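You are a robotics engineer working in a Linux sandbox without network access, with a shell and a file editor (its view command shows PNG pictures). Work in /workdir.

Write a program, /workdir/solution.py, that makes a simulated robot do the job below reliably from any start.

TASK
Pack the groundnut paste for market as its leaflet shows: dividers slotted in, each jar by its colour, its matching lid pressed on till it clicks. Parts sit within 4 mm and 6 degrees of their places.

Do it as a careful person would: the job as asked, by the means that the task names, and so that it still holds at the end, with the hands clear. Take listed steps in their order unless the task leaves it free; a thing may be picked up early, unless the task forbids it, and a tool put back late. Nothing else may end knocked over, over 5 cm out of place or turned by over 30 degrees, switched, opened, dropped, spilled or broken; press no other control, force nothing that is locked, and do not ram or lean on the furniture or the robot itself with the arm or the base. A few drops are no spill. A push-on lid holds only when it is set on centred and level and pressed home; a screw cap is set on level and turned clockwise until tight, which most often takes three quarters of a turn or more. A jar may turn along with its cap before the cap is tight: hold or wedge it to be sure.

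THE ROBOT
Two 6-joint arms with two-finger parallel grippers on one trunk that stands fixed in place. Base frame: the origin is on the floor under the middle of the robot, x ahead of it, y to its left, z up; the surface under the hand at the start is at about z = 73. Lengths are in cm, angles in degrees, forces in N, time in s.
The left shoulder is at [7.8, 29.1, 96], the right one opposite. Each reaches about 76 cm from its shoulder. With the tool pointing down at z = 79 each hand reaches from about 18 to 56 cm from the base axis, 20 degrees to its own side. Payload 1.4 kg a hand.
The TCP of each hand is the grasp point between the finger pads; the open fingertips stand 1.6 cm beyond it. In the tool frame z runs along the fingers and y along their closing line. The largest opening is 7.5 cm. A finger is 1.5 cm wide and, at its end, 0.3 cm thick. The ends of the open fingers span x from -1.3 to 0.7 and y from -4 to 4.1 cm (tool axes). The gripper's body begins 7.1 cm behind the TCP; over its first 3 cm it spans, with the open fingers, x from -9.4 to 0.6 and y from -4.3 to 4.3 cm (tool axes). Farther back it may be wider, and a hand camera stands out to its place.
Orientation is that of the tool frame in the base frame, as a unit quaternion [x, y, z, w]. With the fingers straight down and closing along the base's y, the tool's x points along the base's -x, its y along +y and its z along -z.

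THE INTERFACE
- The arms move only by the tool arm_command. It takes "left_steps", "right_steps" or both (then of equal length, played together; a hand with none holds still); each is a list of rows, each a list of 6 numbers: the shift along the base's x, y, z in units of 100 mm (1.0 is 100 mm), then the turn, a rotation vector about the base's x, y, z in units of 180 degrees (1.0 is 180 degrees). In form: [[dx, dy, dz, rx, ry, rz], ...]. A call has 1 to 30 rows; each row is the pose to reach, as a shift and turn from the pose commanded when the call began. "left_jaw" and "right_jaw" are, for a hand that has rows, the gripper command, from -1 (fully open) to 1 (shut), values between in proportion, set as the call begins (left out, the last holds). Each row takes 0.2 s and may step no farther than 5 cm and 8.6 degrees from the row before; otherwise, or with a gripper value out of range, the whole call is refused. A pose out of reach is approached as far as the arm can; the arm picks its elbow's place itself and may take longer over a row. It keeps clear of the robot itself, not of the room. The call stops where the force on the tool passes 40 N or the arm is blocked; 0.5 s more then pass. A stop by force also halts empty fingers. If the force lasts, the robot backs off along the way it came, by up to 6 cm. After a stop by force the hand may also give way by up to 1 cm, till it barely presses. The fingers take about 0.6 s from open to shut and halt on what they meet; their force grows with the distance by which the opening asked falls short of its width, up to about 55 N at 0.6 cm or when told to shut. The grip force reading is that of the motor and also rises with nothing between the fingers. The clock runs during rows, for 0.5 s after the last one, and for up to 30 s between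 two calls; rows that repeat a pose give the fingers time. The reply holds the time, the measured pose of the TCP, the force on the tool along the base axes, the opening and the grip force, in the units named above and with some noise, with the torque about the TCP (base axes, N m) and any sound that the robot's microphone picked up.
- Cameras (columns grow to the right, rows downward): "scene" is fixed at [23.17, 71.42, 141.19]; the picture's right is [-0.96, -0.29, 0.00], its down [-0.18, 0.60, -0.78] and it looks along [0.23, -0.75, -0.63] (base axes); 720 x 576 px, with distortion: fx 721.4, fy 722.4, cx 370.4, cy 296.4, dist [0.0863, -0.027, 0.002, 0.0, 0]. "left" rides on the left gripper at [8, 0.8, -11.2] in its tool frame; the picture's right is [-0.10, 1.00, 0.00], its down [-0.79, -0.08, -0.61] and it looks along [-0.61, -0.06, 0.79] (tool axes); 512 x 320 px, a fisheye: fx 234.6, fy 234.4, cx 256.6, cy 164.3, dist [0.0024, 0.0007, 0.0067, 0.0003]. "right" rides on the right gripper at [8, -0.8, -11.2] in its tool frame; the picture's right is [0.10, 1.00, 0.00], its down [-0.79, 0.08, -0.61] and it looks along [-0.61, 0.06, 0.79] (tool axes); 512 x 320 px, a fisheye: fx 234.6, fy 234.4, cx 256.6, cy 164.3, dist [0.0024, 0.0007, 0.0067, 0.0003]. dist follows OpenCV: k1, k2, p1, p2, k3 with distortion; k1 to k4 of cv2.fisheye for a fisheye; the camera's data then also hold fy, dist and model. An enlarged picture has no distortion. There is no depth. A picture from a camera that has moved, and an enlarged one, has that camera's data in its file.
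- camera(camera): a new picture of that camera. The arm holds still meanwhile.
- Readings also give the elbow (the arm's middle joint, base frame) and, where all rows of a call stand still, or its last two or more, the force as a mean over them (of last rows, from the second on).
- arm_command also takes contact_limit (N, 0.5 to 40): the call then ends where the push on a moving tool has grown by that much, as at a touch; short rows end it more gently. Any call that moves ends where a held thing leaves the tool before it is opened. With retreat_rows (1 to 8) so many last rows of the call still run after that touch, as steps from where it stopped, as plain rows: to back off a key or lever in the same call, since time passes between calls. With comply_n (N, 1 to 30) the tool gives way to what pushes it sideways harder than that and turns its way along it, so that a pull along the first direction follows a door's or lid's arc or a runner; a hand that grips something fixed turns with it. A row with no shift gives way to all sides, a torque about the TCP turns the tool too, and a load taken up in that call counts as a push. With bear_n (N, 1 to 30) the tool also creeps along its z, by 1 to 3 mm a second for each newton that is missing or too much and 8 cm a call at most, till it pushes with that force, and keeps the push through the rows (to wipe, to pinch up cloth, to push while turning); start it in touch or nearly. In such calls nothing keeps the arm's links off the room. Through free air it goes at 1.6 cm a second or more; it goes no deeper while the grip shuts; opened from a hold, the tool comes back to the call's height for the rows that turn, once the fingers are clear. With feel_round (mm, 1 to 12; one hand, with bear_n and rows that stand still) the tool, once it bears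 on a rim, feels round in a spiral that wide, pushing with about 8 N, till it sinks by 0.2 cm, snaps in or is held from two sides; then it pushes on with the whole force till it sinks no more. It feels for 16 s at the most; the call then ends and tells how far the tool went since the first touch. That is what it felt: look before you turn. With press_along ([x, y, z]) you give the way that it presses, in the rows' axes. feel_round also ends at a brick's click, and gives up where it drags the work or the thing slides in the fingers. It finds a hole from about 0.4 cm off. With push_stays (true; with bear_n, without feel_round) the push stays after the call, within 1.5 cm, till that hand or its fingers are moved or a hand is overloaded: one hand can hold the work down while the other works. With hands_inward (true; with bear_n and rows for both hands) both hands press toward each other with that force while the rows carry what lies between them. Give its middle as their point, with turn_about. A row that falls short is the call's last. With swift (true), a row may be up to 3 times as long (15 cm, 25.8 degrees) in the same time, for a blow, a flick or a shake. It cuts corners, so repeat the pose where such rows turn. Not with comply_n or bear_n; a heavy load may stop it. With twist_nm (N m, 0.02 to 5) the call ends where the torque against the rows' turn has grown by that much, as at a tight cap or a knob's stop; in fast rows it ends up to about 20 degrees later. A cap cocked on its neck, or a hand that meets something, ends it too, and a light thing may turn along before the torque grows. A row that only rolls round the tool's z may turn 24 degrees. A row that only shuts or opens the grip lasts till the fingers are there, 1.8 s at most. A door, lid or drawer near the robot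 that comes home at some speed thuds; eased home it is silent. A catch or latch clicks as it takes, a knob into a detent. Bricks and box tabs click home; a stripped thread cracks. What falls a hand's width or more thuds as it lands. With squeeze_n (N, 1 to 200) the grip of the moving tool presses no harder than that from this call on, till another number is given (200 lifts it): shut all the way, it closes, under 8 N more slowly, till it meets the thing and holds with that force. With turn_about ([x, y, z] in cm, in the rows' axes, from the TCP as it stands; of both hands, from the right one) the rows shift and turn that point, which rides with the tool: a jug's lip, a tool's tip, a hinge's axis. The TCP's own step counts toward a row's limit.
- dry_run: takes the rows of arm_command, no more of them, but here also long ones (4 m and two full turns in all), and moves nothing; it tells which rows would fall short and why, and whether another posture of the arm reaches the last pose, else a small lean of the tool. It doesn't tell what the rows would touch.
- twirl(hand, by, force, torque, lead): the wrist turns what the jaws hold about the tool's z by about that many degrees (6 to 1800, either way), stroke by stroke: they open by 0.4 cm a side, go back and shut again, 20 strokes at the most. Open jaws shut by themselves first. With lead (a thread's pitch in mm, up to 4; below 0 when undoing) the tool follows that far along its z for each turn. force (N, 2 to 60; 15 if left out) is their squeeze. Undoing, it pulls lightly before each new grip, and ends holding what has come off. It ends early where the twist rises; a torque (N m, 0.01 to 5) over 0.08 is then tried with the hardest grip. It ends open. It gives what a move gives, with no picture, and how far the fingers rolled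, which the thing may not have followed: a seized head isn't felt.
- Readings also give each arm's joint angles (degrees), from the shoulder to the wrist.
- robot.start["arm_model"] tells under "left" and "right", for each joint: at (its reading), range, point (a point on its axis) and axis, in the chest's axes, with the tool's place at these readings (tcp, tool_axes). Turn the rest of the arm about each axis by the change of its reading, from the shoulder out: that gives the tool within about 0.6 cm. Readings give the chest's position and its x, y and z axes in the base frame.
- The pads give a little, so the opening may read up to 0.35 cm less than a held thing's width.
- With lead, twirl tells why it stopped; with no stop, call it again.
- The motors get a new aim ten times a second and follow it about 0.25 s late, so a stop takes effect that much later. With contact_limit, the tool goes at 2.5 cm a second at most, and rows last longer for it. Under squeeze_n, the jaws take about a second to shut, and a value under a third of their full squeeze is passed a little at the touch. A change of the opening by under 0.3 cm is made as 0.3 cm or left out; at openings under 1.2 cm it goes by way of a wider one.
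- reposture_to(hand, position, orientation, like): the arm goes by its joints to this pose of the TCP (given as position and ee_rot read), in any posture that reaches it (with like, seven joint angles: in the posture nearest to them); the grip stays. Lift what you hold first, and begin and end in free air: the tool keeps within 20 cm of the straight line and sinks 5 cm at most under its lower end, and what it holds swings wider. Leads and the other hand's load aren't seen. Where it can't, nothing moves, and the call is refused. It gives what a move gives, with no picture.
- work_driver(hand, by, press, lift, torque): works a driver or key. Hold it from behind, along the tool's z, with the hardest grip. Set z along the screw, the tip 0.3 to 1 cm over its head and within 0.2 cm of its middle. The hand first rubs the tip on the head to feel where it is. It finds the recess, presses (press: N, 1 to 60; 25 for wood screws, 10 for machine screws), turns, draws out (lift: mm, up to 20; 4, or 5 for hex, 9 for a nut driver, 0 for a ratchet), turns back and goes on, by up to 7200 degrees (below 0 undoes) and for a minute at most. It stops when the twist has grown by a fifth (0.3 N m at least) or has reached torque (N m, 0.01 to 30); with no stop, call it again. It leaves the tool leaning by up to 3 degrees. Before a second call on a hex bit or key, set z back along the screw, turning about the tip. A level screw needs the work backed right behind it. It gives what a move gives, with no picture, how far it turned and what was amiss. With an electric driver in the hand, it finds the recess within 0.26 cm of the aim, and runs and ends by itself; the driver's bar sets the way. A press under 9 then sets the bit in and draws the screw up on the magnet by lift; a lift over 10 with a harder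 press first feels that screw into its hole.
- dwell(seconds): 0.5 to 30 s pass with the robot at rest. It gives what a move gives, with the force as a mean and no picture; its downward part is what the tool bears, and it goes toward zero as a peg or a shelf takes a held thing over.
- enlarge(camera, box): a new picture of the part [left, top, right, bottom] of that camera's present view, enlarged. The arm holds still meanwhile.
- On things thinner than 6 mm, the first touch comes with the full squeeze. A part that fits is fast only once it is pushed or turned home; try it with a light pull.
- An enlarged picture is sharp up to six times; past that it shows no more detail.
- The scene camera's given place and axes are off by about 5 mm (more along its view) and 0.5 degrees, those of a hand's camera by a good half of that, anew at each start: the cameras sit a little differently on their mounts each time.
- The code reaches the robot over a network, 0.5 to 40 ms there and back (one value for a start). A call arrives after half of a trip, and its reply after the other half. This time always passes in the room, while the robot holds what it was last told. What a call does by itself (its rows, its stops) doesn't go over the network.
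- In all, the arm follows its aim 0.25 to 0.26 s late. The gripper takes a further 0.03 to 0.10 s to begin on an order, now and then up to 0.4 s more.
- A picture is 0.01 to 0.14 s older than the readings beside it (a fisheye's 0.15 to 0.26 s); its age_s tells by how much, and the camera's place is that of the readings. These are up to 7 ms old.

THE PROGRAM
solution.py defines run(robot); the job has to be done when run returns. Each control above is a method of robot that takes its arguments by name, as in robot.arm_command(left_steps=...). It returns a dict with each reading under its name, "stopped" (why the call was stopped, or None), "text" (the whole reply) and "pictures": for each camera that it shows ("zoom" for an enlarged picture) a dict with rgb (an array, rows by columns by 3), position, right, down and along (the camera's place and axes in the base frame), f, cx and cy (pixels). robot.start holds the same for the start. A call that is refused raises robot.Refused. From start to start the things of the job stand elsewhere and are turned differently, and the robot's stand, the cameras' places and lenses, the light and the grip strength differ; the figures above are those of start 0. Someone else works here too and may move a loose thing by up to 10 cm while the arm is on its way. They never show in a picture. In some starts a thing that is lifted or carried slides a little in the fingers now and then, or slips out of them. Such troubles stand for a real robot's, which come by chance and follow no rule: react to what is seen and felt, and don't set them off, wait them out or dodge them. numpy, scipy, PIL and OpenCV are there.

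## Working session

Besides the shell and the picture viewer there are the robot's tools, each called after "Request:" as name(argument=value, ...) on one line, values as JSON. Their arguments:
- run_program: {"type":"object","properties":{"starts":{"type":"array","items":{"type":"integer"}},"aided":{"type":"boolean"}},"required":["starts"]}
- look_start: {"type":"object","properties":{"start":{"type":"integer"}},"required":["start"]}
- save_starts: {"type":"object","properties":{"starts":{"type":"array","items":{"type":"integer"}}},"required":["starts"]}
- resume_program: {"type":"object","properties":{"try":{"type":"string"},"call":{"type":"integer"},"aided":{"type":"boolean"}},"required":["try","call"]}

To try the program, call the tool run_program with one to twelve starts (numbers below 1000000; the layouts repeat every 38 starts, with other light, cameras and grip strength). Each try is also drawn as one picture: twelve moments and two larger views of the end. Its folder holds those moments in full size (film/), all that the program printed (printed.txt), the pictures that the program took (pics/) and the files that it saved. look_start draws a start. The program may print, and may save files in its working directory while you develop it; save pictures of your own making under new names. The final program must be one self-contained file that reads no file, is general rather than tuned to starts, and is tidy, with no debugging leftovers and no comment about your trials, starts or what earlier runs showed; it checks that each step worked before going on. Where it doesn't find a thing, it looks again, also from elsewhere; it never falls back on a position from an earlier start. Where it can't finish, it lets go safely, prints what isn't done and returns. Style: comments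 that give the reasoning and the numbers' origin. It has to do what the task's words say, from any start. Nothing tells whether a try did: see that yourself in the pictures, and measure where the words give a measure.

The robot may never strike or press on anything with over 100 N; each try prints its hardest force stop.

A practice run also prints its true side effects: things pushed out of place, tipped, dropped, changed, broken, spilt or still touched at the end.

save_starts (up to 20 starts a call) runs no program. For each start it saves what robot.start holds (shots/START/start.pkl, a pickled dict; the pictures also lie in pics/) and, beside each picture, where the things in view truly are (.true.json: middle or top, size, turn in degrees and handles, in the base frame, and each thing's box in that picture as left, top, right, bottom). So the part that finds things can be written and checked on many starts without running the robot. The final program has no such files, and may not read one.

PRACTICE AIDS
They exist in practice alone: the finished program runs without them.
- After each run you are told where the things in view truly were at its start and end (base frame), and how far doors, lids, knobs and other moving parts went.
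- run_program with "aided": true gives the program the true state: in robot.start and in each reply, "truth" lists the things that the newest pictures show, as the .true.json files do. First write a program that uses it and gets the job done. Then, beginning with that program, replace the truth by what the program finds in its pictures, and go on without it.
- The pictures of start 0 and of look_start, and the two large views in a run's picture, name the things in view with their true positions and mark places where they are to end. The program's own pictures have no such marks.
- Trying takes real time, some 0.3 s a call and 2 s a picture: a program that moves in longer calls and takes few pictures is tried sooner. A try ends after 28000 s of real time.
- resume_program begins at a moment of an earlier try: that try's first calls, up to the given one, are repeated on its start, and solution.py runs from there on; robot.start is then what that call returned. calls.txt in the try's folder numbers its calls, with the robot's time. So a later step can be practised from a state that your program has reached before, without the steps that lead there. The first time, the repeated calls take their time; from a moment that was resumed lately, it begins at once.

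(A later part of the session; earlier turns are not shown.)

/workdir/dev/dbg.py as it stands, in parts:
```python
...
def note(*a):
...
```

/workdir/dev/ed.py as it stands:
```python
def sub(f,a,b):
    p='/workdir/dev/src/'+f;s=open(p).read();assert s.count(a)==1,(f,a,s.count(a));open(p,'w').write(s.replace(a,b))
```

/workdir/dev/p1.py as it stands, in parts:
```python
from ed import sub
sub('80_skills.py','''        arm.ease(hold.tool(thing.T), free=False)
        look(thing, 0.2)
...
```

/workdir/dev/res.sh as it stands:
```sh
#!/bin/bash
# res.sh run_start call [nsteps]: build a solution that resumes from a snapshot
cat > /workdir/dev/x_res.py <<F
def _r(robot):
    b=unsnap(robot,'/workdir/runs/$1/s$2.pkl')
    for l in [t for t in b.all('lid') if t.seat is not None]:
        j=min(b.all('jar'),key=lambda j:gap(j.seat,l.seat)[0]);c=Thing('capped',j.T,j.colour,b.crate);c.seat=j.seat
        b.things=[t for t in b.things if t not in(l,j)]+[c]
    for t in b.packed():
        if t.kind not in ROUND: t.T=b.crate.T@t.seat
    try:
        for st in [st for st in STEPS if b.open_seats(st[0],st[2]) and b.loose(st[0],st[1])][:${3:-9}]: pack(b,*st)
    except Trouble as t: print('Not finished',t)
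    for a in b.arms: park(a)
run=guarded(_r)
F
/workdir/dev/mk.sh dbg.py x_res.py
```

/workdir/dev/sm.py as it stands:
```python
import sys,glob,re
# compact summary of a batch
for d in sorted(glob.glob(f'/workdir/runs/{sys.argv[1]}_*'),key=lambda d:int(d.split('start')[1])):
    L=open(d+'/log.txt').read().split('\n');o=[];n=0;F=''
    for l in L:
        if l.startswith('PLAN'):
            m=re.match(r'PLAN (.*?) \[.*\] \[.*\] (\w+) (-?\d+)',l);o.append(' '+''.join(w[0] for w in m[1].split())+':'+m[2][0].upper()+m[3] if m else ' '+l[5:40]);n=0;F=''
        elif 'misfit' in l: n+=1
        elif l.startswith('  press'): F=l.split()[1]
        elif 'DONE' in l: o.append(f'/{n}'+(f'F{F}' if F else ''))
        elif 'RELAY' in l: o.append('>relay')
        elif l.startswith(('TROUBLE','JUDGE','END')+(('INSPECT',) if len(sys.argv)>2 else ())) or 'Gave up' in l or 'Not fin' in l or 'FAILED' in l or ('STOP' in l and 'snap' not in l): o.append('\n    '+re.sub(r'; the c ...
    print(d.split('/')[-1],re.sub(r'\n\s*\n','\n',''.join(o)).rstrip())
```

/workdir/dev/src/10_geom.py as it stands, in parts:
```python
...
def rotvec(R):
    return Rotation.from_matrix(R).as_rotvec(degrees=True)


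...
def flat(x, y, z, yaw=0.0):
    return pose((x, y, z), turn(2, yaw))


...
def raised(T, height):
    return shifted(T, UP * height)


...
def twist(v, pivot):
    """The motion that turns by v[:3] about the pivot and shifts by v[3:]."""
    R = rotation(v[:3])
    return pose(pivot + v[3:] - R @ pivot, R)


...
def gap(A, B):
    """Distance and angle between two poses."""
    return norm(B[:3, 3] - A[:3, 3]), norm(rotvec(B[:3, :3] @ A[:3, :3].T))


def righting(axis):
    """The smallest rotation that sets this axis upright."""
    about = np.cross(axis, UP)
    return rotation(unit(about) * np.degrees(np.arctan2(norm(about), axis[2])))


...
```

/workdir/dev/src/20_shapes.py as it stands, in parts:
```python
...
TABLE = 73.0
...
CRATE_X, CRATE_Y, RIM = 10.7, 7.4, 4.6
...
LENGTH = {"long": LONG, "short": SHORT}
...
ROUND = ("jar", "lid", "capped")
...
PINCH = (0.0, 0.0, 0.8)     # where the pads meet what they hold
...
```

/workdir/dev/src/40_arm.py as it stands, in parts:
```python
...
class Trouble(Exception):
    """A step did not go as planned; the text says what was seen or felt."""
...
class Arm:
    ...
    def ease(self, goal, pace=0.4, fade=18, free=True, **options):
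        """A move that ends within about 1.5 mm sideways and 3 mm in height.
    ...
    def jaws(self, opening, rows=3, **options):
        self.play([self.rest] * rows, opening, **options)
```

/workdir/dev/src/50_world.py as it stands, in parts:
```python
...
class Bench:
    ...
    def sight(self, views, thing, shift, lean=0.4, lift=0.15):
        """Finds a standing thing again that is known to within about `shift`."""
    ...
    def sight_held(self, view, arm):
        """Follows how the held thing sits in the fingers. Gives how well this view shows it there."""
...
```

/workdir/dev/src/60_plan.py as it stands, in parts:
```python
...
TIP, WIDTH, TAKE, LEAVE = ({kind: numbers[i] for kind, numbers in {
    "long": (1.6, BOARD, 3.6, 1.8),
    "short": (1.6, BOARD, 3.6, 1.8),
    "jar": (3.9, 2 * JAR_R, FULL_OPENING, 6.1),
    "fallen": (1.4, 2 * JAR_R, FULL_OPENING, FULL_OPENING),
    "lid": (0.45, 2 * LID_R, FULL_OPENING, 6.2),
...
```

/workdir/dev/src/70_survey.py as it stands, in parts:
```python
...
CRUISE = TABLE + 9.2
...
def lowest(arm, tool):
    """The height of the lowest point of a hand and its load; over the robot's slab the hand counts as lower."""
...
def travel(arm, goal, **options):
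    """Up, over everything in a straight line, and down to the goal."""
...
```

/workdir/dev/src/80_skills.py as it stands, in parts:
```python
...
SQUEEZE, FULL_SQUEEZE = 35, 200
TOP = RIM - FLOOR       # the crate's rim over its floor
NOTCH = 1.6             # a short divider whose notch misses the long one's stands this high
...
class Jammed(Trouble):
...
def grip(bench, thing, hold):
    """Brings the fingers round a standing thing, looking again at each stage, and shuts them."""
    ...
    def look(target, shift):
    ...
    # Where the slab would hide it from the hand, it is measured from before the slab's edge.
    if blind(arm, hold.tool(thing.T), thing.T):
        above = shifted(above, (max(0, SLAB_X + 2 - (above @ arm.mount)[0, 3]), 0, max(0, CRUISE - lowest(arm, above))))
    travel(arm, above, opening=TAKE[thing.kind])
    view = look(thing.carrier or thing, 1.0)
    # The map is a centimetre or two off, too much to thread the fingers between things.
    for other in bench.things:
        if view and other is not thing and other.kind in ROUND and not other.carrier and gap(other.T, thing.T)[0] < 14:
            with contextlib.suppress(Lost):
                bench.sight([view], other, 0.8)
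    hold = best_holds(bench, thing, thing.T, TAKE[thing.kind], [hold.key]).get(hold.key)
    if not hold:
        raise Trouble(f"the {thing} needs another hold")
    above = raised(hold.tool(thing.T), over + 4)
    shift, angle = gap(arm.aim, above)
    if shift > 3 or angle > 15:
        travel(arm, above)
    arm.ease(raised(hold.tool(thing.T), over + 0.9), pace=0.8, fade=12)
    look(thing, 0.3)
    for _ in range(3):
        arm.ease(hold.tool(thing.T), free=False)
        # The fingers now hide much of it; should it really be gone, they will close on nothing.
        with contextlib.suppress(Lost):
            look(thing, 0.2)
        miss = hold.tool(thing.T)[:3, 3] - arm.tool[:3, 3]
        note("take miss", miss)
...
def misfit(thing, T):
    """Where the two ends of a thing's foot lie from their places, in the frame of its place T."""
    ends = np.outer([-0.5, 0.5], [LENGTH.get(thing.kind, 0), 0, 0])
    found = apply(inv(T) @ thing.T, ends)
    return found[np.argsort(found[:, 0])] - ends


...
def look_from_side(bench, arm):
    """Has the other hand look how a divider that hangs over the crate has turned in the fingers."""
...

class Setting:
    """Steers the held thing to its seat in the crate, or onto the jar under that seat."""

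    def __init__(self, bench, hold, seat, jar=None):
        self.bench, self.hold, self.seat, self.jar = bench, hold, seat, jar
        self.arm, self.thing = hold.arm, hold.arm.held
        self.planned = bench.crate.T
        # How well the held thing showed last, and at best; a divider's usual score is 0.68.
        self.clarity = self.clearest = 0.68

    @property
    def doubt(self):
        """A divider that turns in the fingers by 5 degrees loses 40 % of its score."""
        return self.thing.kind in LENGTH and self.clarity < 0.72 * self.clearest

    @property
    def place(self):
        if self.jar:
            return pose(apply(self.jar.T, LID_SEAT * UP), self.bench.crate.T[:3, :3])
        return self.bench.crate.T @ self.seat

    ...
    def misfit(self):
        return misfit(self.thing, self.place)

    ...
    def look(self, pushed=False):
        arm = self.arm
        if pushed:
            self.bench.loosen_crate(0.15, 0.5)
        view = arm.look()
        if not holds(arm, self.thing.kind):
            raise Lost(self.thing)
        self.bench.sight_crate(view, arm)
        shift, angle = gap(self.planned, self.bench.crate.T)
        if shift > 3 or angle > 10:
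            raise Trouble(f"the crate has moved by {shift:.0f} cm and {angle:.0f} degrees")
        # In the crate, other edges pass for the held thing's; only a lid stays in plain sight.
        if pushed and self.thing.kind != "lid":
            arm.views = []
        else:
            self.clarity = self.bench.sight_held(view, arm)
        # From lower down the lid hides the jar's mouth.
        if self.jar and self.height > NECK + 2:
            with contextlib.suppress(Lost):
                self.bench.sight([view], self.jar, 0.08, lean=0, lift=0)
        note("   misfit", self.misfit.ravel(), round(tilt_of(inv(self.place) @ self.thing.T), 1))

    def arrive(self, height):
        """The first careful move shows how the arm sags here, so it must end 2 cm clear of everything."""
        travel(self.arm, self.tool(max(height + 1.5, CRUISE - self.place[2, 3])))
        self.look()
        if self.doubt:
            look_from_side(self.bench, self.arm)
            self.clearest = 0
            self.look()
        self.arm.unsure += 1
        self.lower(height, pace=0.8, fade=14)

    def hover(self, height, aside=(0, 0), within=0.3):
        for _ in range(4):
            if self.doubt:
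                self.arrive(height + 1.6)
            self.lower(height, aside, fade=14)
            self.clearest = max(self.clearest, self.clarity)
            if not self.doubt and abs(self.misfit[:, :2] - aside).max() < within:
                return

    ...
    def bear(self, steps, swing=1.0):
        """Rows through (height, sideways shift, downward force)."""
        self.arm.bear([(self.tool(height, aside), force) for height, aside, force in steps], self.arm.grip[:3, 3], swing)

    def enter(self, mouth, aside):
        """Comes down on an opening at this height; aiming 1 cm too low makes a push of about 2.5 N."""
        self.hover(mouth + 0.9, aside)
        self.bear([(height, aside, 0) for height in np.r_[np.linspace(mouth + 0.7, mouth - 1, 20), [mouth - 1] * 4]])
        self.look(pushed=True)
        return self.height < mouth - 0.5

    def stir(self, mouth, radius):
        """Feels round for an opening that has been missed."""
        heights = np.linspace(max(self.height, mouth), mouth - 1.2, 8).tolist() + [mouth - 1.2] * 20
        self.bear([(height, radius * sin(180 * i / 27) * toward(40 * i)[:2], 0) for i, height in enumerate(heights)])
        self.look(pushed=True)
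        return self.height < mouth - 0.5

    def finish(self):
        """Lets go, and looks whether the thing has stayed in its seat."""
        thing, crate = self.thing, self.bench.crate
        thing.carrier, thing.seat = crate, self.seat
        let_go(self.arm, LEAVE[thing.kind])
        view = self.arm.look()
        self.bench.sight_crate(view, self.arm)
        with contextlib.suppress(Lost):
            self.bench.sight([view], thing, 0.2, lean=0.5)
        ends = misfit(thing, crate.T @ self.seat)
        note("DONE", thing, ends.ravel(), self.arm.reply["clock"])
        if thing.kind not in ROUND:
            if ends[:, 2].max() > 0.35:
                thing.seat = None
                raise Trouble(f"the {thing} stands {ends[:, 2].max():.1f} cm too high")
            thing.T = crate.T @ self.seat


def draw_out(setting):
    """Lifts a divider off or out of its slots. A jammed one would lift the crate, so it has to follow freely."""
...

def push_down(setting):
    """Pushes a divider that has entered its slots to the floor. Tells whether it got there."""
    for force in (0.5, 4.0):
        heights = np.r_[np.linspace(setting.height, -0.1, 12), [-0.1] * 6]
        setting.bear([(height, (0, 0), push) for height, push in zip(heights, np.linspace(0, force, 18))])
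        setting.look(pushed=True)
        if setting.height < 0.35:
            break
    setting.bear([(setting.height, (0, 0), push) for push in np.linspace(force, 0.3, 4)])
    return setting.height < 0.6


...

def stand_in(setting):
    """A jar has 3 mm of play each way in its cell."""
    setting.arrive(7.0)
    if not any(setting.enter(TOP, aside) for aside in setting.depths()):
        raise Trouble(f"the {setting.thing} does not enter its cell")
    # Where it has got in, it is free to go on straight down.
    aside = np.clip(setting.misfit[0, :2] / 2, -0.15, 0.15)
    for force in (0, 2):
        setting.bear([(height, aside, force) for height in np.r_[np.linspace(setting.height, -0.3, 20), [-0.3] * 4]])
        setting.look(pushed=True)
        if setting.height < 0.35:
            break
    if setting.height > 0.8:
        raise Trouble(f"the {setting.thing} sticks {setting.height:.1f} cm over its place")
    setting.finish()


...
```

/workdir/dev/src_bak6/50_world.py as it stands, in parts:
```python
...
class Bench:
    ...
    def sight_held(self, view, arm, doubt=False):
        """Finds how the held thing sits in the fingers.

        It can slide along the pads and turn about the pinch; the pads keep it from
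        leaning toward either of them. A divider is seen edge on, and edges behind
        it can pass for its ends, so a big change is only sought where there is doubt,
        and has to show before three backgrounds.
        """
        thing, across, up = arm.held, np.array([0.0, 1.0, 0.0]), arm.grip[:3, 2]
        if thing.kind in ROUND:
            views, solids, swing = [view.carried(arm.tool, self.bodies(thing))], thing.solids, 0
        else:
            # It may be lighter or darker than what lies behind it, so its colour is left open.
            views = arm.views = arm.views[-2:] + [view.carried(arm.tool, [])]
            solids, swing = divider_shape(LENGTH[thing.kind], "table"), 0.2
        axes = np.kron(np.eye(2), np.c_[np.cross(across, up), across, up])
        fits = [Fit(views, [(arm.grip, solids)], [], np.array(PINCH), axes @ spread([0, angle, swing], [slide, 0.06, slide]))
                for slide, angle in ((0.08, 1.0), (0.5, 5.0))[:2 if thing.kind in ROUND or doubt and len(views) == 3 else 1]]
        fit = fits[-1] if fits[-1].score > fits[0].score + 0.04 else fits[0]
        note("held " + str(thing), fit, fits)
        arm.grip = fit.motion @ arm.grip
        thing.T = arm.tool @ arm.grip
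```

View /workdir/runs/042_start18/film.png

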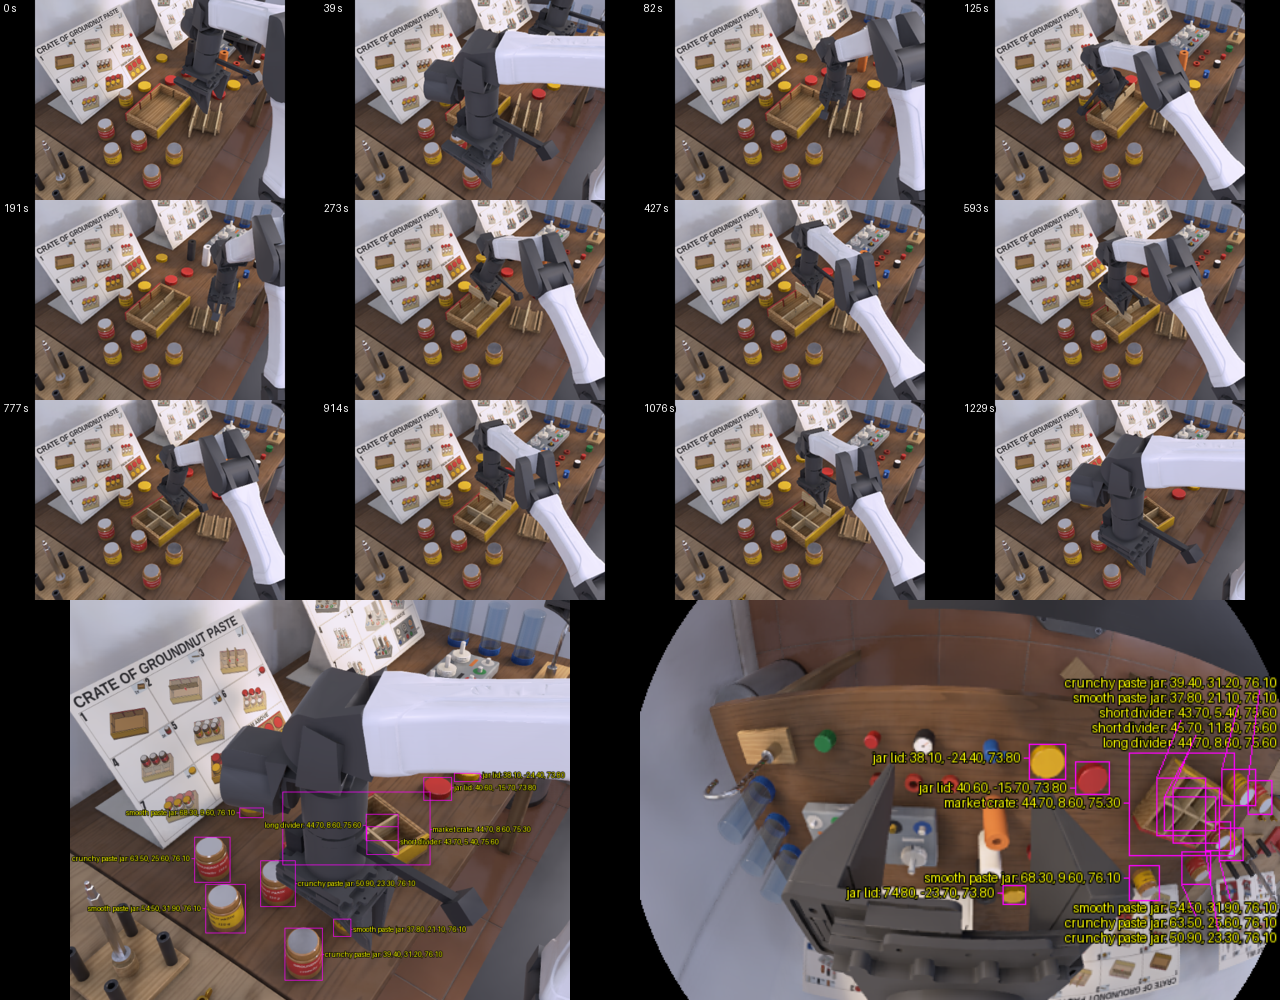

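```bash
cd /workdir/dev; sed -n '120,$p' /workdir/runs/042_start18/log.txt | grep -v "crate[012] score" | awk '/held/{h=$(NF>0?7:1); sub(/.*score /,""); printf "h%s ",$1; next} {print}' | sed 's/  */ /g; s/EST \[[^]]*\]//' | cut -c1-170 | head -150
```

```text
h0.76 misfit [-1.08 0.61 5.22 -1.09 0.64 5.54] 1.5 TRUE [-1.15 0.71 5.3 ] tilt 3 dz 0.6  218
h0.76 misfit [-1.94 0.84 4.11 -1.94 0.89 3.93] 1.0 TRUE [-1.89 0.91 3.9 ] tilt 0 dz -0.0  221
 misfit [-0.81 0.54 3.95 -0.81 0.55 4.26] 1.5 TRUE [-0.84 0.66 4. ] tilt 2 dz 0.3  225
h0.70 misfit [-1.96 0.61 3.99 -1.97 0.6 3.71] 1.2 TRUE [-1.96 0.7 3.7 ] tilt 1 dz 0.2  229
h0.73 misfit [-1.11 0.22 4.91 -1.11 0.23 5.06] 0.9 TRUE [-1.1 0.32 4.9 ] tilt 1 dz 0.2  233
h0.74 misfit [-1.31 0.46 4.89 -1.31 0.42 4.95] 0.3 TRUE [-1.32 0.49 4.8 ] tilt 1 dz 0.2  237
h0.73 misfit [-0.83 0.28 5.63 -0.83 0.27 5.96] 1.6 TRUE [-0.9 0.35 5.7 ] tilt 2 dz 0.4  241
 misfit [-0.94 0.41 3.88 -0.94 0.45 3.95] 0.3 TRUE [-0.91 0.45 3.8 ] tilt 0 dz 0.0  245
h0.72 misfit [-1.49 0.58 3.92 -1.49 0.6 3.68] 1.1 TRUE [-1.45 0.67 3.7 ] tilt 1 dz 0.2  249
h0.73 misfit [-0.63 0.25 5.32 -0.63 0.21 5.54] 1.2 TRUE [-0.69 0.28 5.4 ] tilt 1 dz 0.3  253
h0.74 misfit [-1.32 0.35 3.86 -1.33 0.37 3.55] 1.4 TRUE [-1.31 0.39 3.6 ] tilt 2 dz 0.4  256
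h0.73 misfit [-0.96 0.3 4.58 -0.96 0.29 4.44] 0.6 TRUE [-1. 0.33 4.5 ] tilt 1 dz 0.2  259
 misfit [ 0.23 -0.09 3.77 0.23 -0.1 3.97] 0.9 TRUE [ 0.18 -0.11 3.8 ] tilt 1 dz 0.0  263
h0.67 misfit [ 0.7 -0.29 4.69 0.7 -0.27 4.83] 0.6 TRUE [ 0.66 -0.24 4.7 ] tilt 1 dz 0.2  267
h0.70 misfit [-0.3 0.05 4.05 -0.31 0.07 3.7 ] 1.6 TRUE [-0.31 0.11 4. ] tilt 1 dz 0.3  271
h0.70 misfit [-0.32 0.15 4.04 -0.32 0.19 3.75] 1.3 TRUE [-0.31 0.11 4. ] tilt 1 dz 0.3  274
h0.72 misfit [ 0.47 -0.23 5.06 0.46 -0.1 5.54] 2.1 TRUE [ 0.51 -0.16 5.3 ] tilt 3 dz 0.7  277
 misfit [ 0.37 -0.3 3.56 0.37 -0.23 3.75] 0.9 TRUE [ 0.33 -0.3 3.6 ] tilt 2 dz 0.5  280
h0.65 misfit [ 0.23 -0.16 9.4 0.22 -0.09 9.87] 2.2 TRUE [ 0.2 -0.12 9.6 ] tilt 3 dz 0.7  285
h0.81 h0.65 misfit [ 0.25 -0.17 9.4 0.24 -0.1 9.93] 2.5 TRUE [ 0.2 -0.12 9.6 ] tilt 3 dz 0.6  292
h0.66 misfit [ 0.41 -0.2 7.38 0.4 -0.18 7.75] 1.7 TRUE [ 0.41 -0.18 7.5 ] tilt 2 dz 0.4  295
h0.69 misfit [ 0.08 -0.04 5.08 0.08 -0.05 5.05] 0.2 TRUE [ 0.08 -0.04 5. ] tilt 1 dz 0.2  299
 misfit [ 0.06 -0.03 2.03 0.06 -0.02 1.73] 1.4 TRUE [ 0.08 -0.04 1.8 ] tilt 1 dz 0.3  302
PRINT Trouble: the crate has moved by 3 cm and 9 degrees.
TROUBLE the crate has moved by 3 cm and 9 degrees [('slot_in', 1941), ('<genexpr>', 1941), ('stir', 1876), ('look', 1825)] call 305
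h0.61 misfit [-1.04 0.11 6.85 -1.05 0.34 6.47] 1.9 TRUE [-1. 0.27 6.6 ] tilt 1 dz 0.2  311
h0.69 misfit [-0.47 -0.03 5.66 -0.47 -0.04 5.48] 0.8 TRUE [-0.43 -0.02 5.5 ] tilt 0 dz 0.0  314
h0.71 misfit [-0.36 0.09 4.48 -0.36 0.06 4.42] 0.3 TRUE [-0.35 0.09 4.4 ] tilt 0 dz 0.1  317
h0.73 misfit [-0.33 0.06 4.03 -0.33 0.04 3.84] 0.8 TRUE [-0.26 0.11 3.8 ] tilt 1 dz 0.2  320
h0.74 misfit [-0.03 0.11 4.77 -0.03 0.11 4.79] 0.2 TRUE [-0.06 0.15 4.7 ] tilt 0 dz -0.0  323
 misfit [ 0.55 0.11 3.43 0.55 -0.01 3.71] 1.2 TRUE [0.53 0.04 3.5 ] tilt 2 dz 0.5  326
h0.65 misfit [ 0.15 -0.12 5.05 0.15 -0.16 5.23] 0.8 TRUE [ 0.15 -0.13 5.1 ] tilt 2 dz 0.4  330
h0.69 misfit [-0.03 -0.02 4.77 -0.03 -0.06 4.87] 0.5 TRUE [-0.06 -0.06 4.8 ] tilt 1 dz 0.3  333
 misfit [ 0.05 0.06 2.89 0.05 -0.07 2.83] 0.5 TRUE [ 0.09 -0.05 2.8 ] tilt 1 dz 0.2  336
 misfit [-0.11 0.06 0.39 -0.11 -0.04 0.27] 0.5 TRUE [-0.02 0.04 0.3 ] tilt 0 dz 0.1  339
 misfit [ 0.06 -0.06 0.14 0.06 -0.07 0.07] 0.3 TRUE [ 0.09 -0.05 0.1 ] tilt 1 dz 0.1  342
 [138] short divider score 0.76 n 55 z 1.0 [-0.02 -0.05 -0.14 -0.18 0.05 0. ]
 DONE short divider [-0.12 -0.02 0.14 -0.12 -0.06 0.08] 634.5
PLAN short divider [38.07 -0.09] [3.3 0. ] left 12 -2.6 -70 1.0 call 347
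 [139] rack score 0.68 n 264 z 3.3 [ 0.34 -0.05 1.91 -2.97 0.94 0.2 ]
 [140] short divider score 0.85 n 84 z 2.0 [-0.3 -0.08 0.15 0.11 -0.02 0.38]
 [141] short divider score 0.65 n 72 z 0.3 [-0.05 0.08 0.03 -0.01 0.04 -0.02]
 take miss [ 0.23 -0.15 0.02]
 grip 0.49
h0.64 h0.68 misfit [ 0.09 -0.44 9.16 0.08 -0.72 9.41] 1.2 TRUE [ 0.34 -0.59 8.7 ] tilt 1 dz 0.2  366
h0.68 misfit [0.01 0.09 6.38 0.01 0.14 6.31] 0.6 TRUE [0.25 0.1 5.8 ] tilt 0 dz 0.0  370
h0.70 misfit [-0.17 0.11 4.6 -0.17 0.11 4.41] 0.9 TRUE [0.05 0.08 4. ] tilt 0 dz 0.0  373
 misfit [ 0.45 -0.02 3.66 0.45 -0.04 4.04] 1.7 TRUE [ 0.69 -0.14 3.4 ] tilt 4 dz 0.8  376
h0.70 misfit [0.07 0.04 4.42 0.07 0.14 4.32] 0.5 TRUE [0.4 0.12 4. ] tilt 2 dz 0.5  380
 misfit [ 0.56 -0.06 3.58 0.56 0.07 3.85] 1.2 TRUE [ 0.84 -0.11 3.3 ] tilt 5 dz 1.1  383
h0.68 misfit [-0.37 0.02 4.27 -0.37 0.18 4.19] 0.5 TRUE [-0.15 0.13 3.8 ] tilt 3 dz 0.6  387
 misfit [-0.38 0.04 3.06 -0.38 0.07 2.99] 0.4 TRUE [-0.13 0.03 2.6 ] tilt 3 dz 0.7  390
 misfit [-0.29 0.04 0.76 -0.29 0.06 0.73] 0.1 TRUE [-0.04 0.04 0.4 ] tilt 3 dz 0.7  393
 misfit [-0.24 -0.04 0.71 -0.24 -0.02 0.54] 0.8 TRUE [-0.02 -0.05 0.2 ] tilt 2 dz 0.5  396
 misfit [-0.29 0.01 0.71 -0.29 0.05 0.43] 1.2 TRUE [0.06 0.06 0.2 ] tilt 2 dz 0.4  399
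 [160] short divider score 0.80 n 60 z 0.5 [ 0. 0.06 -0.22 -0.06 -0.01 -0.02]
 DONE short divider [-0.35 0.02 0.7 -0.35 0.01 0.41] 742.8
PRINT Trouble: the short divider stands 0.7 cm too high.
TROUBLE the short divider stands 0.7 cm too high [('advance', 2428), ('deliver', 2371), ('slot_in', 1943), ('finish', 1893)] call 404
PLAN short divider [49.89 5.54] [3.3 0. ] left 12 -2.6 -9 0.9 call 408
 take miss [-0.26 0.17 -0.62]
 take miss [-0.19 0.07 -0.11]
 grip 0.49
 misfit [ 0.09 -0.12 1.78 0.09 -0.04 1.66] 0.6 TRUE [ 0.43 -0.05 1.17] tilt 1 dz 0.2  425
 misfit [ 0.09 -0.12 2.98 0.09 -0.07 2.95] 0.1 TRUE [ 0.39 -0.07 2.47] tilt 1 dz 0.3  428
h0.60 h0.63 misfit [-0.27 0.01 7.24 -0.27 0.03 7.07] 0.7 TRUE [0.02 0.04 6.6 ] tilt 0 dz 0.1  435
h0.65 misfit [0.16 0.05 6.43 0.16 0.03 6.45] 0.1 TRUE [0.43 0.02 5.9 ] tilt 1 dz 0.2  438
h0.66 misfit [-0.02 0.09 4.69 -0.02 0.13 4.67] 0.1 TRUE [0.22 0.08 4.1 ] tilt 1 dz 0.2  441
 misfit [0.04 0.22 3.64 0.03 0.09 3.89] 1.1 TRUE [0.34 0.21 3.3 ] tilt 5 dz 1.1  444
h0.67 misfit [ 0.1 -0.07 4.58 0.1 -0.04 4.68] 0.5 TRUE [ 0.45 -0.08 4.2 ] tilt 4 dz 0.9  448
 misfit [-0.01 0.19 3.37 -0.02 0.1 3.51] 0.6 TRUE [0.36 0.11 3.1 ] tilt 6 dz 1.5  451
h0.64 misfit [-0.05 0.05 4.56 -0.05 0.1 4.47] 0.4 TRUE [0.32 0.1 4.1 ] tilt 5 dz 1.2  455
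 misfit [-0.13 0.11 3.29 -0.13 0.13 3.34] 0.2 TRUE [0.22 0.08 3. ] tilt 7 dz 1.7  458
h0.62 misfit [ 0.16 -0.27 4.74 0.16 -0.24 4.79] 0.2 TRUE [ 0.39 -0.29 4.4 ] tilt 7 dz 1.6  462
 misfit [ 0.01 -0.03 3.15 0.01 0.04 3.24] 0.5 TRUE [ 0.35 -0.09 2.9 ] tilt 8 dz 1.9  465
 misfit [ 0.31 0.42 1.78 0.28 -0.23 2.48] 3.1 TRUE [0.54 0.15 2.1 ] tilt 17 dz 3.8  468
 misfit [ 0.28 0.41 1.82 0.25 -0.29 2.4 ] 2.6 TRUE [0.59 0.04 2.1 ] tilt 18 dz 3.9  471
 misfit [ 0.27 0.42 1.83 0.24 -0.31 2.4 ] 2.6 TRUE [0.61 0.02 2.1 ] tilt 18 dz 3.9  474
 misfit [0.45 0.17 3.66 0.44 0.04 3.81] 0.9 TRUE [0.81 0.03 3.7 ] tilt 16 dz 3.5  477
h0.54 misfit [ 0.36 -0.16 8.37 0.36 -0.18 8.54] 0.7 TRUE [ 0.72 -0.18 8.4 ] tilt 15 dz 3.4  482
h0.80 h0.66 misfit [ 1.33 -0.23 7.05 0.95 -0.24 10.22] 13.7 TRUE [ 0.72 -0.18 8.5 ] tilt 15 dz 3.5  490
h0.70 misfit [-1.5 0.59 6.9 -1.5 0.65 7.31] 1.8 TRUE [-1.61 0.64 7. ] tilt 4 dz 0.9  494
h0.72 misfit [-1.58 0.9 4.61 -1.58 0.93 4.66] 0.2 TRUE [-1.62 0.94 4.6 ] tilt 2 dz 0.5  497
h0.73 misfit [-2.11 1.12 4.07 -2.11 1.14 3.86] 1.0 TRUE [-2.13 1.22 3.8 ] tilt 0 dz 0.1  500
h0.73 misfit [-1.8 0.88 4.66 -1.8 0.87 4.69] 0.1 TRUE [-1.82 0.94 4.5 ] tilt 1 dz 0.1  504
h0.70 misfit [-1.59 0.78 4.61 -1.59 0.77 4.68] 0.4 TRUE [-1.62 0.84 4.5 ] tilt 1 dz 0.0  508
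 misfit [-1.68 0.89 3.89 -1.68 0.88 3.83] 0.2 TRUE [-1.72 0.94 3.7 ] tilt 2 dz 0.4  511
h0.69 misfit [-1.33 0.48 4.84 -1.33 0.48 5.01] 1.1 TRUE [-1.4 0.55 4.8 ] tilt 1 dz 0.1  515
h0.74 misfit [-1.47 0.77 4.54 -1.47 0.76 4.51] 0.3 TRUE [-1.52 0.85 4.4 ] tilt 1 dz 0.3  518
h0.75 misfit [-1.07 0.6 4.89 -1.07 0.58 5.03] 0.7 TRUE [-1.11 0.66 4.8 ] tilt 1 dz 0.2  521
h0.75 misfit [-1.28 0.48 4.64 -1.28 0.43 4.6 ] 0.3 TRUE [-1.3 0.55 4.5 ] tilt 2 dz 0.3  525
 misfit [-1.04 0.66 3.81 -1.04 0.65 3.78] 0.1 TRUE [-1.11 0.66 3.6 ] tilt 2 dz 0.4  528
h0.68 misfit [-1. 0.35 3.8 -1. 0.32 3.79] 0.3 TRUE [-1. 0.36 3.6 ] tilt 2 dz 0.5  532
h0.72 misfit [-1.21 0.47 4.35 -1.21 0.48 4.25] 0.4 TRUE [-1.11 0.56 4.2 ] tilt 2 dz 0.5  535
h0.74 misfit [-1.22 0.55 3.87 -1.23 0.54 3.68] 0.8 TRUE [-1.21 0.66 3.6 ] tilt 2 dz 0.5  538
h0.76 misfit [-1.11 0.67 3.87 -1.12 0.69 3.56] 1.4 TRUE [-1.01 0.76 3.6 ] tilt 2 dz 0.4  541
 misfit [-0.65 0.24 3.77 -0.65 0.25 3.73] 0.3 TRUE [-0.7 0.37 3.7 ] tilt 2 dz 0.3  544
h0.70 misfit [ 0.64 -0.41 4.96 0.64 -0.35 5.23] 1.2 TRUE [ 0.69 -0.37 5.1 ] tilt 1 dz 0.3  549
 misfit [ 0.91 -0.19 3.23 0.91 0.02 3.41] 0.8 TRUE [ 1.04 -0.14 3.4 ] tilt 4 dz 1.0  552
h0.56 misfit [-0.52 0.22 6.17 -0.54 0.57 5.73] 2.2 TRUE [-0.44 0.35 6. ] tilt 2 dz 0.4  557
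h0.84 h0.65 misfit [-0.31 0.16 6.23 -0.31 0.5 6.19] 1.0 TRUE [-0.34 0.26 6.2 ] tilt 2 dz 0.5  564
h0.69 misfit [-0.08 -0.1 6.64 -0.08 -0.06 6.71] 0.3 TRUE [-0.1 -0.12 6.7 ] tilt 2 dz 0.6  567
h0.70 misfit [ 0.32 -0.12 4.93 0.32 0.01 4.95] 0.1 TRUE [ 0.36 -0.08 5. ] tilt 2 dz 0.5  571
 misfit [ 0.72 -0.34 3.44 0.71 0.11 3.39] 1.0 TRUE [ 0.8 -0.22 3.5 ] tilt 3 dz 0.7  574
h0.67 misfit [ 0.29 -0.09 3.6 0.27 0.46 3.38] 1.0 TRUE [0.24 0.2 3.6 ] tilt 3 dz 0.7  578
h0.69 misfit [ 0.12 -0.25 4.34 0.12 0.01 4.25] 0.5 TRUE [ 0.16 -0.13 4.3 ] tilt 3 dz 0.7  581
PRINT Trouble: the crate has moved by 4 cm and 2 degrees.
TROUBLE the crate has moved by 4 cm and 2 degrees [('deliver', 2371), ('slot_in', 1938), ('enter', 1869), ('look', 1825)] call 584
h0.70 misfit [-0.27 0.14 7.13 -0.28 0.3 6.83] 1.7 TRUE [-0.2 0.17 7. ] tilt 3 dz 0.6  589
h0.70 misfit [-0.11 0.05 6. -0.12 -0.02 5.92] 0.3 TRUE [-0.16 -0.02 6. ] tilt 3 dz 0.7  592
h0.70 misfit [-0.12 0.03 4.77 -0.12 0.01 4.8 ] 0.1 TRUE [-0.16 -0.02 4.8 ] tilt 3 dz 0.8  595
 misfit [ 0.47 -0.05 3.37 0.47 0.12 3.49] 0.5 TRUE [0.41 0. 3.5 ] tilt 4 dz 0.9  598
h0.64 misfit [-0.14 -0.03 4.44 -0.15 0.06 4.42] 0.3 TRUE [-0.22 0.05 4.5 ] tilt 3 dz 0.6  602
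 misfit [ 0.42 -0.15 3.34 0.41 0.1 3.45] 0.5 TRUE [0.4 0.09 3.5 ] tilt 3 dz 0.7  605
h0.67 misfit [-0.33 -0.12 4.43 -0.33 -0.03 4.3 ] 0.6 TRUE [-0.4 -0.04 4.4 ] tilt 2 dz 0.5  609
 misfit [-0.66 -0.05 4.04 -0.66 0.03 3.96] 0.4 TRUE [-0.74 0.07 4. ] tilt 2 dz 0.5  612
h0.65 misfit [-0.12 0.07 4.36 -0.12 0.07 4.28] 0.4 TRUE [-0.13 0.14 4.4 ] tilt 2 dz 0.5  616
 misfit [-0.1 0.04 3.07 -0.1 -0.01 3.02] 0.2 TRUE [-0.2 0.02 3.1 ] tilt 2 dz 0.5  619
 misfit [ 0.05 0.02 0.58 0.05 -0.03 0.45] 0.6 TRUE [0.11 0. 0.5 ] tilt 2 dz 0.5  622
 SOUND/STOP ['heard: thud'] None 1187.0 call 623
 misfit [-0.01 -0.04 0.26 -0.01 -0. 0.11] 0.7 TRUE [ 0.02 -0.02 0.2 ] tilt 2 dz 0.4  625
 [261] short divider score 0.78 n 56 z 0.8 [ 0.02 0.06 -0.36 -0.1 -0. -0.04]
 DONE short divider [-0.1 -0.03 0.22 -0.1 -0.07 0.06] 1194.6
 [265] short divider score 0.94 n 200 z 0.5 [ 0.01 0.03 0. -0.01 -0.03 0.01]
 [266] short divider score 0.95 n 230 z 1.2 [0.05 0.2 0. 0.06 0.01 0.02]
INSPECT 
 CHECK short divider [-0. -0.03 0.01 -0. -0.03 0.01]
 CHECK short divider [0.06 0.02 0.05 0.06 0.02 0. ]
JUDGE 3 l0/-0 s1/-0 s1/-0
END calls 647 clock 1228.9 real 1203 cpu 106
```

```bash
cd /workdir/dev; for r in 037 038 039; do python3 sm.py $r | grep "^0" | sed -E 's/ (rj|yj|rl|yl|drag|fetch).*//' | cut -c1-150; done; ls /workdir/runs | tail -40 | tr '\n' ' '
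```

```text
037_start26  d:L56/0 d:R56/0
038_start1  ld:R12/5 sd:R12/8 sd:R12/6
038_start6  sr:L12/0 ld:L12/5 sd:R26
038_start11  sr:R12/0 ld:R12/5 sd:L26/8 sd:R12/10
038_start22  sr:R12/0 ld:L12/8 sd:R12/6 sd:R12/6
038_start25  sc:R19/0 ld:R26/7 sd:L32/18 sd:L19/11
038_start26  sc:L26/0 sc:R26/0 ld:R41
038_start32  sr:L19/0 ld:R12/7 sd:R12/6 sd:R12/8
038_start33  sc:L19/0 ld:L19/15 sd:L26/6 sd:L19/6 d:R51/0
039_start3  ld:L19/8 sd:L12/6 sd:R12/8
039_start8  ld:L12/5 sd:R26/6 sd:L12/6
039_start10  ld:L12/5 sd:L12/9 sd:L12/12
039_start12  ld:L19/5 sd:L12/6 sd:L12/6
039_start14  ld:L12/5 sd:L5/6 sd:L12/6
039_start16  ld:R12/5 sd:L19/6 sd:R12/6
039_start17  ld:R12/5 sd:R19/6 sd:L19/6
039_start18  ld:L19/15
039_start19  ld:R12/5 sd:R12/6 sd:R12/6
039_start20  ld:L12/5 sd:R19/6 sd:L12/6 f:L32
039_start22  sr:R12/0 ld:L12/9 sd:R12/6 sd:R12/6
039_start26  sc:L26/0 ld:L32
030_start24 030_start26 030_start31 031_start24 032_start24 033_start13 033_start24 033_start25 033_start26 033_start31 033_start33 033_start4 033_start6 034_start6 035_start6 036_start25 037_start26 038_start1 038_start11 038_start22 038_start25 038_start26 038_start32 038_start33 038_start6 039_start10 039_start12 039_start14 039_start16 039_start17 039_start18 039_start19 039_start20 039_start22 039_start26 039_start3 039_start8 040_start22 041_start20 042_start18 
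```

```bash
cd /workdir/dev; cat > t_ed.py <<'EOF'
from ed import sub
sub('80_skills.py','''        # How well the held thing showed last, and at best; a divider's usual score is 0.68.
        self.clarity = self.clearest = 0.68

    @property
    def doubt(self):
        """A divider that turns in the fingers by 5 degrees loses 40 % of its score."""
        return self.thing.kind in LENGTH and self.clarity < 0.72 * self.clearest
''','''        # Whether a divider may have turned in the fingers, which spoils its fit; 0.68 is the usual score.
        self.doubt, self.clearest = False, 0.68
''')
sub('80_skills.py','''        if shift > 3 or angle > 10:
''','''        if not pushed and (shift > 3 or angle > 10):
''')
sub('80_skills.py','''            self.clarity = self.bench.sight_held(view, arm)
''','''            score = self.bench.sight_held(view, arm)
            self.doubt |= self.thing.kind in LENGTH and score < 0.72 * self.clearest
            if self.height < TOP + 1.5:
                self.clearest = max(self.clearest, score)
''')
sub('80_skills.py','''        travel(self.arm, self.tool(max(height + 1.5, CRUISE - self.place[2, 3])))
        self.look()
        if self.doubt:
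            look_from_side(self.bench, self.arm)
            self.clearest = 0
            self.look()
        self.arm.unsure += 1
''','''        for last in (False, False, True):
            travel(self.arm, self.tool(max(height + 1.5, CRUISE - self.place[2, 3])))
            self.look()
            if last or not self.doubt:
                break
            look_from_side(self.bench, self.arm)
            # The wrist can make up for a few degrees; more would cost reach, and room for the fingers.
            self.doubt, self.clearest = gap(self.tool(0), self.hold.tool(self.place))[1] > 5, 0
            if self.doubt:
                level(self.bench, self.hold)
        self.doubt = False
        self.arm.unsure += 1
''')
sub('80_skills.py','''            self.clearest = max(self.clearest, self.clarity)
''','')
sub('80_skills.py','''class Setting:
    """Steers''','''def level(bench, hold):
    """Turns a divider back in the fingers, by standing it on a wall of the crate with a loosened grip."""
    arm, thing, inward = hold.arm, hold.arm.held, WIDTH["wall"] / 2
    walls = [flat(0, s * (CRATE_Y - inward), RIM) if thing.kind == "long" else flat(s * (CRATE_X - inward), 0, RIM, 90)
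             for s in (-1, 1)]
    tool = max((hold.tool(bench.crate.T @ wall) for wall in walls), key=arm.slack)
    touch = TABLE + RIM - lowest(arm, tool)
    travel(arm, raised(tool, touch + 3))
    arm.ease(raised(tool, touch + 1), fade=12)
    # 8 N still hold its weight, but let it turn under a push of 4 N.
    arm.jaws(0, squeeze_n=8)
    arm.bear([(raised(tool, (touch + 1) * max(0, 1 - i / 14)), 4 * min(1, i / 18)) for i in range(26)], np.array(PINCH))
    arm.jaws(0, rows=7, squeeze_n=FULL_SQUEEZE)
    turning = rotvec(righting((arm.tool @ arm.grip)[:3, 2])) @ arm.tool[:3, :3] * [0, 1, 0]
    arm.grip, arm.views = twist(np.r_[turning, 0, 0, 0], np.array(PINCH)) @ arm.grip, []
    arm.ease(raised(tool, 2), fade=4, free=False)
    note("LEVEL", turning, arm.opening)


class Setting:
    """Steers''')
old=open('src/80_skills.py').read()
a=old.index('def push_down(');b=old.index('def stand_in(')
sub('80_skills.py',old[a:b],'''def push_down(setting, aside):
    """Lowers a divider that has entered its slots, and tells whether it got to the floor.

    It is aimed just 1.7 cm lower at a time, as a hard push on one end would turn it in
    the fingers. Halfway down, a short one's notch has to meet the long one's.
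    """
    aim = TOP - 1
    while setting.height > 1:
        before, goal = setting.height, max(setting.height - 1.7, -0.1)
        setting.bear([(height, aside, 0) for height in np.r_[np.linspace(aim, goal, 12), [goal] * 6]])
        setting.look(pushed=True)
        aim = goal
        if setting.height > max(1, before - 0.7):
            at_notch = setting.thing.kind == "short" and abs(setting.height - NOTCH) < 0.5
            if not (at_notch and any(setting.stir(NOTCH, radius) for radius in (0.3, 0.5))):
                return False
    if setting.height > 0.25:
        setting.bear([(-0.1, aside, force) for force in np.interp(range(18), (0, 9, 13, 17), (0, 3, 3, 0.3))])
    return True


def slot_in(setting):
    """A divider has 1 mm of play, about as much as the arm's scatter, so it may take some tries.

    Sliding it about on the rim would only drag the light crate along: after a miss it is
    lifted, and aimed a little away from where it landed and from the end that stood higher.
    """
    setting.arrive(TOP + 2.5)
    aside = np.zeros(2)
    for tries in range(1, 21):
        if not setting.enter(TOP, aside):
            ends = setting.misfit
            aside = 0.6 * aside - 0.25 * ends[:, :2].mean(0) + (np.clip(0.25 * (ends[0, 2] - ends[1, 2]), -0.07, 0.07), 0)
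        elif push_down(setting, aside):
            return setting.finish()
        draw_out(setting)
        # Each miss may turn it by a degree or more, which its own camera hardly shows.
        setting.doubt |= tries % 3 == 2
    raise Trouble(f"the {setting.thing} does not enter its slots")


''')
sub('80_skills.py','''        with contextlib.suppress(Lost):
            self.bench.sight([view], thing, 0.2, lean=0.5)
        ends = misfit(thing, crate.T @ self.seat)
        note("DONE", thing, ends.ravel(), self.arm.reply["clock"])
        if thing.kind not in ROUND:
            if ends[:, 2].max() > 0.35:
                thing.seat = None
                raise Trouble(f"the {thing} stands {ends[:, 2].max():.1f} cm too high")
            thing.T = crate.T @ self.seat
''','''        if thing.kind in ROUND:
            with contextlib.suppress(Lost):
                self.bench.sight([view], thing, 0.2, lean=0.5)
        else:
            thing.T = crate.T @ self.seat
        note("DONE", thing, misfit(thing, crate.T @ self.seat).ravel(), self.arm.reply["clock"])
''')
sub('80_skills.py','''        """Lets go, and looks whether the thing has stayed in its seat."""''','''        """Lets go, and notes how the thing stands; its step ends with a closer check."""''')
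EOF
python3 t_ed.py; ./res.sh 042_start18 108 1
```

```text
(no output)
```

Request:
resume_program(try="042_start18", call=108, aided=true)

```text
start 18: the program ran to its end; ended at 484 s after 161 calls; force stops 0; side effects: none; picture: runs/043_start18/film.png
truly, at the start (base frame, cm): market crate middle [54.6, 6.5, 75.3], turned -90.0 degrees; long divider middle [42.0, 1.2, 75.6], turned -71.0 degrees; short divider middle [34.1, -1.5, 75.6], turned -71.0 degrees; short divider middle [38.0, -0.2, 75.6], turned -71.0 degrees; smooth paste jar middle [68.3, 9.6, 76.1], turned 159.0 degrees; smooth paste jar middle [54.5, 31.9, 76.1], turned -85.0 degrees; smooth paste jar middle [38.3, 20.9, 76.1], turned -137.0 degrees; crunchy paste jar middle [63.5, 25.6, 76.1], turned -39.0 degrees; crunchy paste jar middle [50.9, 23.3, 76.1], turned -96.0 degrees; crunchy paste jar middle [39.4, 31.2, 76.1], turned 168.0 degrees; jar lid middle [74.8, -23.7, 73.8], turned 113.0 degrees; jar lid middle [68.5, -2.3, 73.8], turned -179.0 degrees; jar lid middle [38.1, -24.4, 73.8], turned -109.0 degrees; jar lid middle [61.7, -12.2, 73.8], turned -149.0 degrees; jar lid middle [58.9, -21.0, 73.8], turned -161.0 degrees; jar lid middle [40.6, -15.7, 73.8], turned 75.0 degrees
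truly, at the end (base frame, cm): market crate middle [54.1, 6.6, 75.3], turned -91.0 degrees; long divider middle [54.1, 6.6, 75.6], turned -91.0 degrees; short divider middle [54.0, 3.2, 75.6], turned -1.0 degrees; short divider middle [54.2, 9.8, 75.6], turned -1.0 degrees; smooth paste jar middle [68.3, 9.6, 76.1], turned 159.0 degrees; smooth paste jar middle [54.5, 31.9, 76.1], turned -85.0 degrees; smooth paste jar middle [38.3, 20.9, 76.1], turned -137.0 degrees; crunchy paste jar middle [63.5, 25.6, 76.1], turned -39.0 degrees; crunchy paste jar middle [50.9, 23.3, 76.1], turned -96.0 degrees; crunchy paste jar middle [39.4, 31.2, 76.1], turned 168.0 degrees; jar lid middle [74.8, -23.7, 73.8], turned 113.0 degrees; jar lid middle [68.5, -2.3, 73.8], turned -179.0 degrees; jar lid middle [38.1, -24.4, 73.8], turned -109.0 degrees; jar lid middle [61.7, -12.2, 73.8], turned -149.0 degrees; jar lid middle [58.9, -21.0, 73.8], turned -161.0 degrees; jar lid middle [40.6, -15.7, 73.8], turned 75.0 degrees
```

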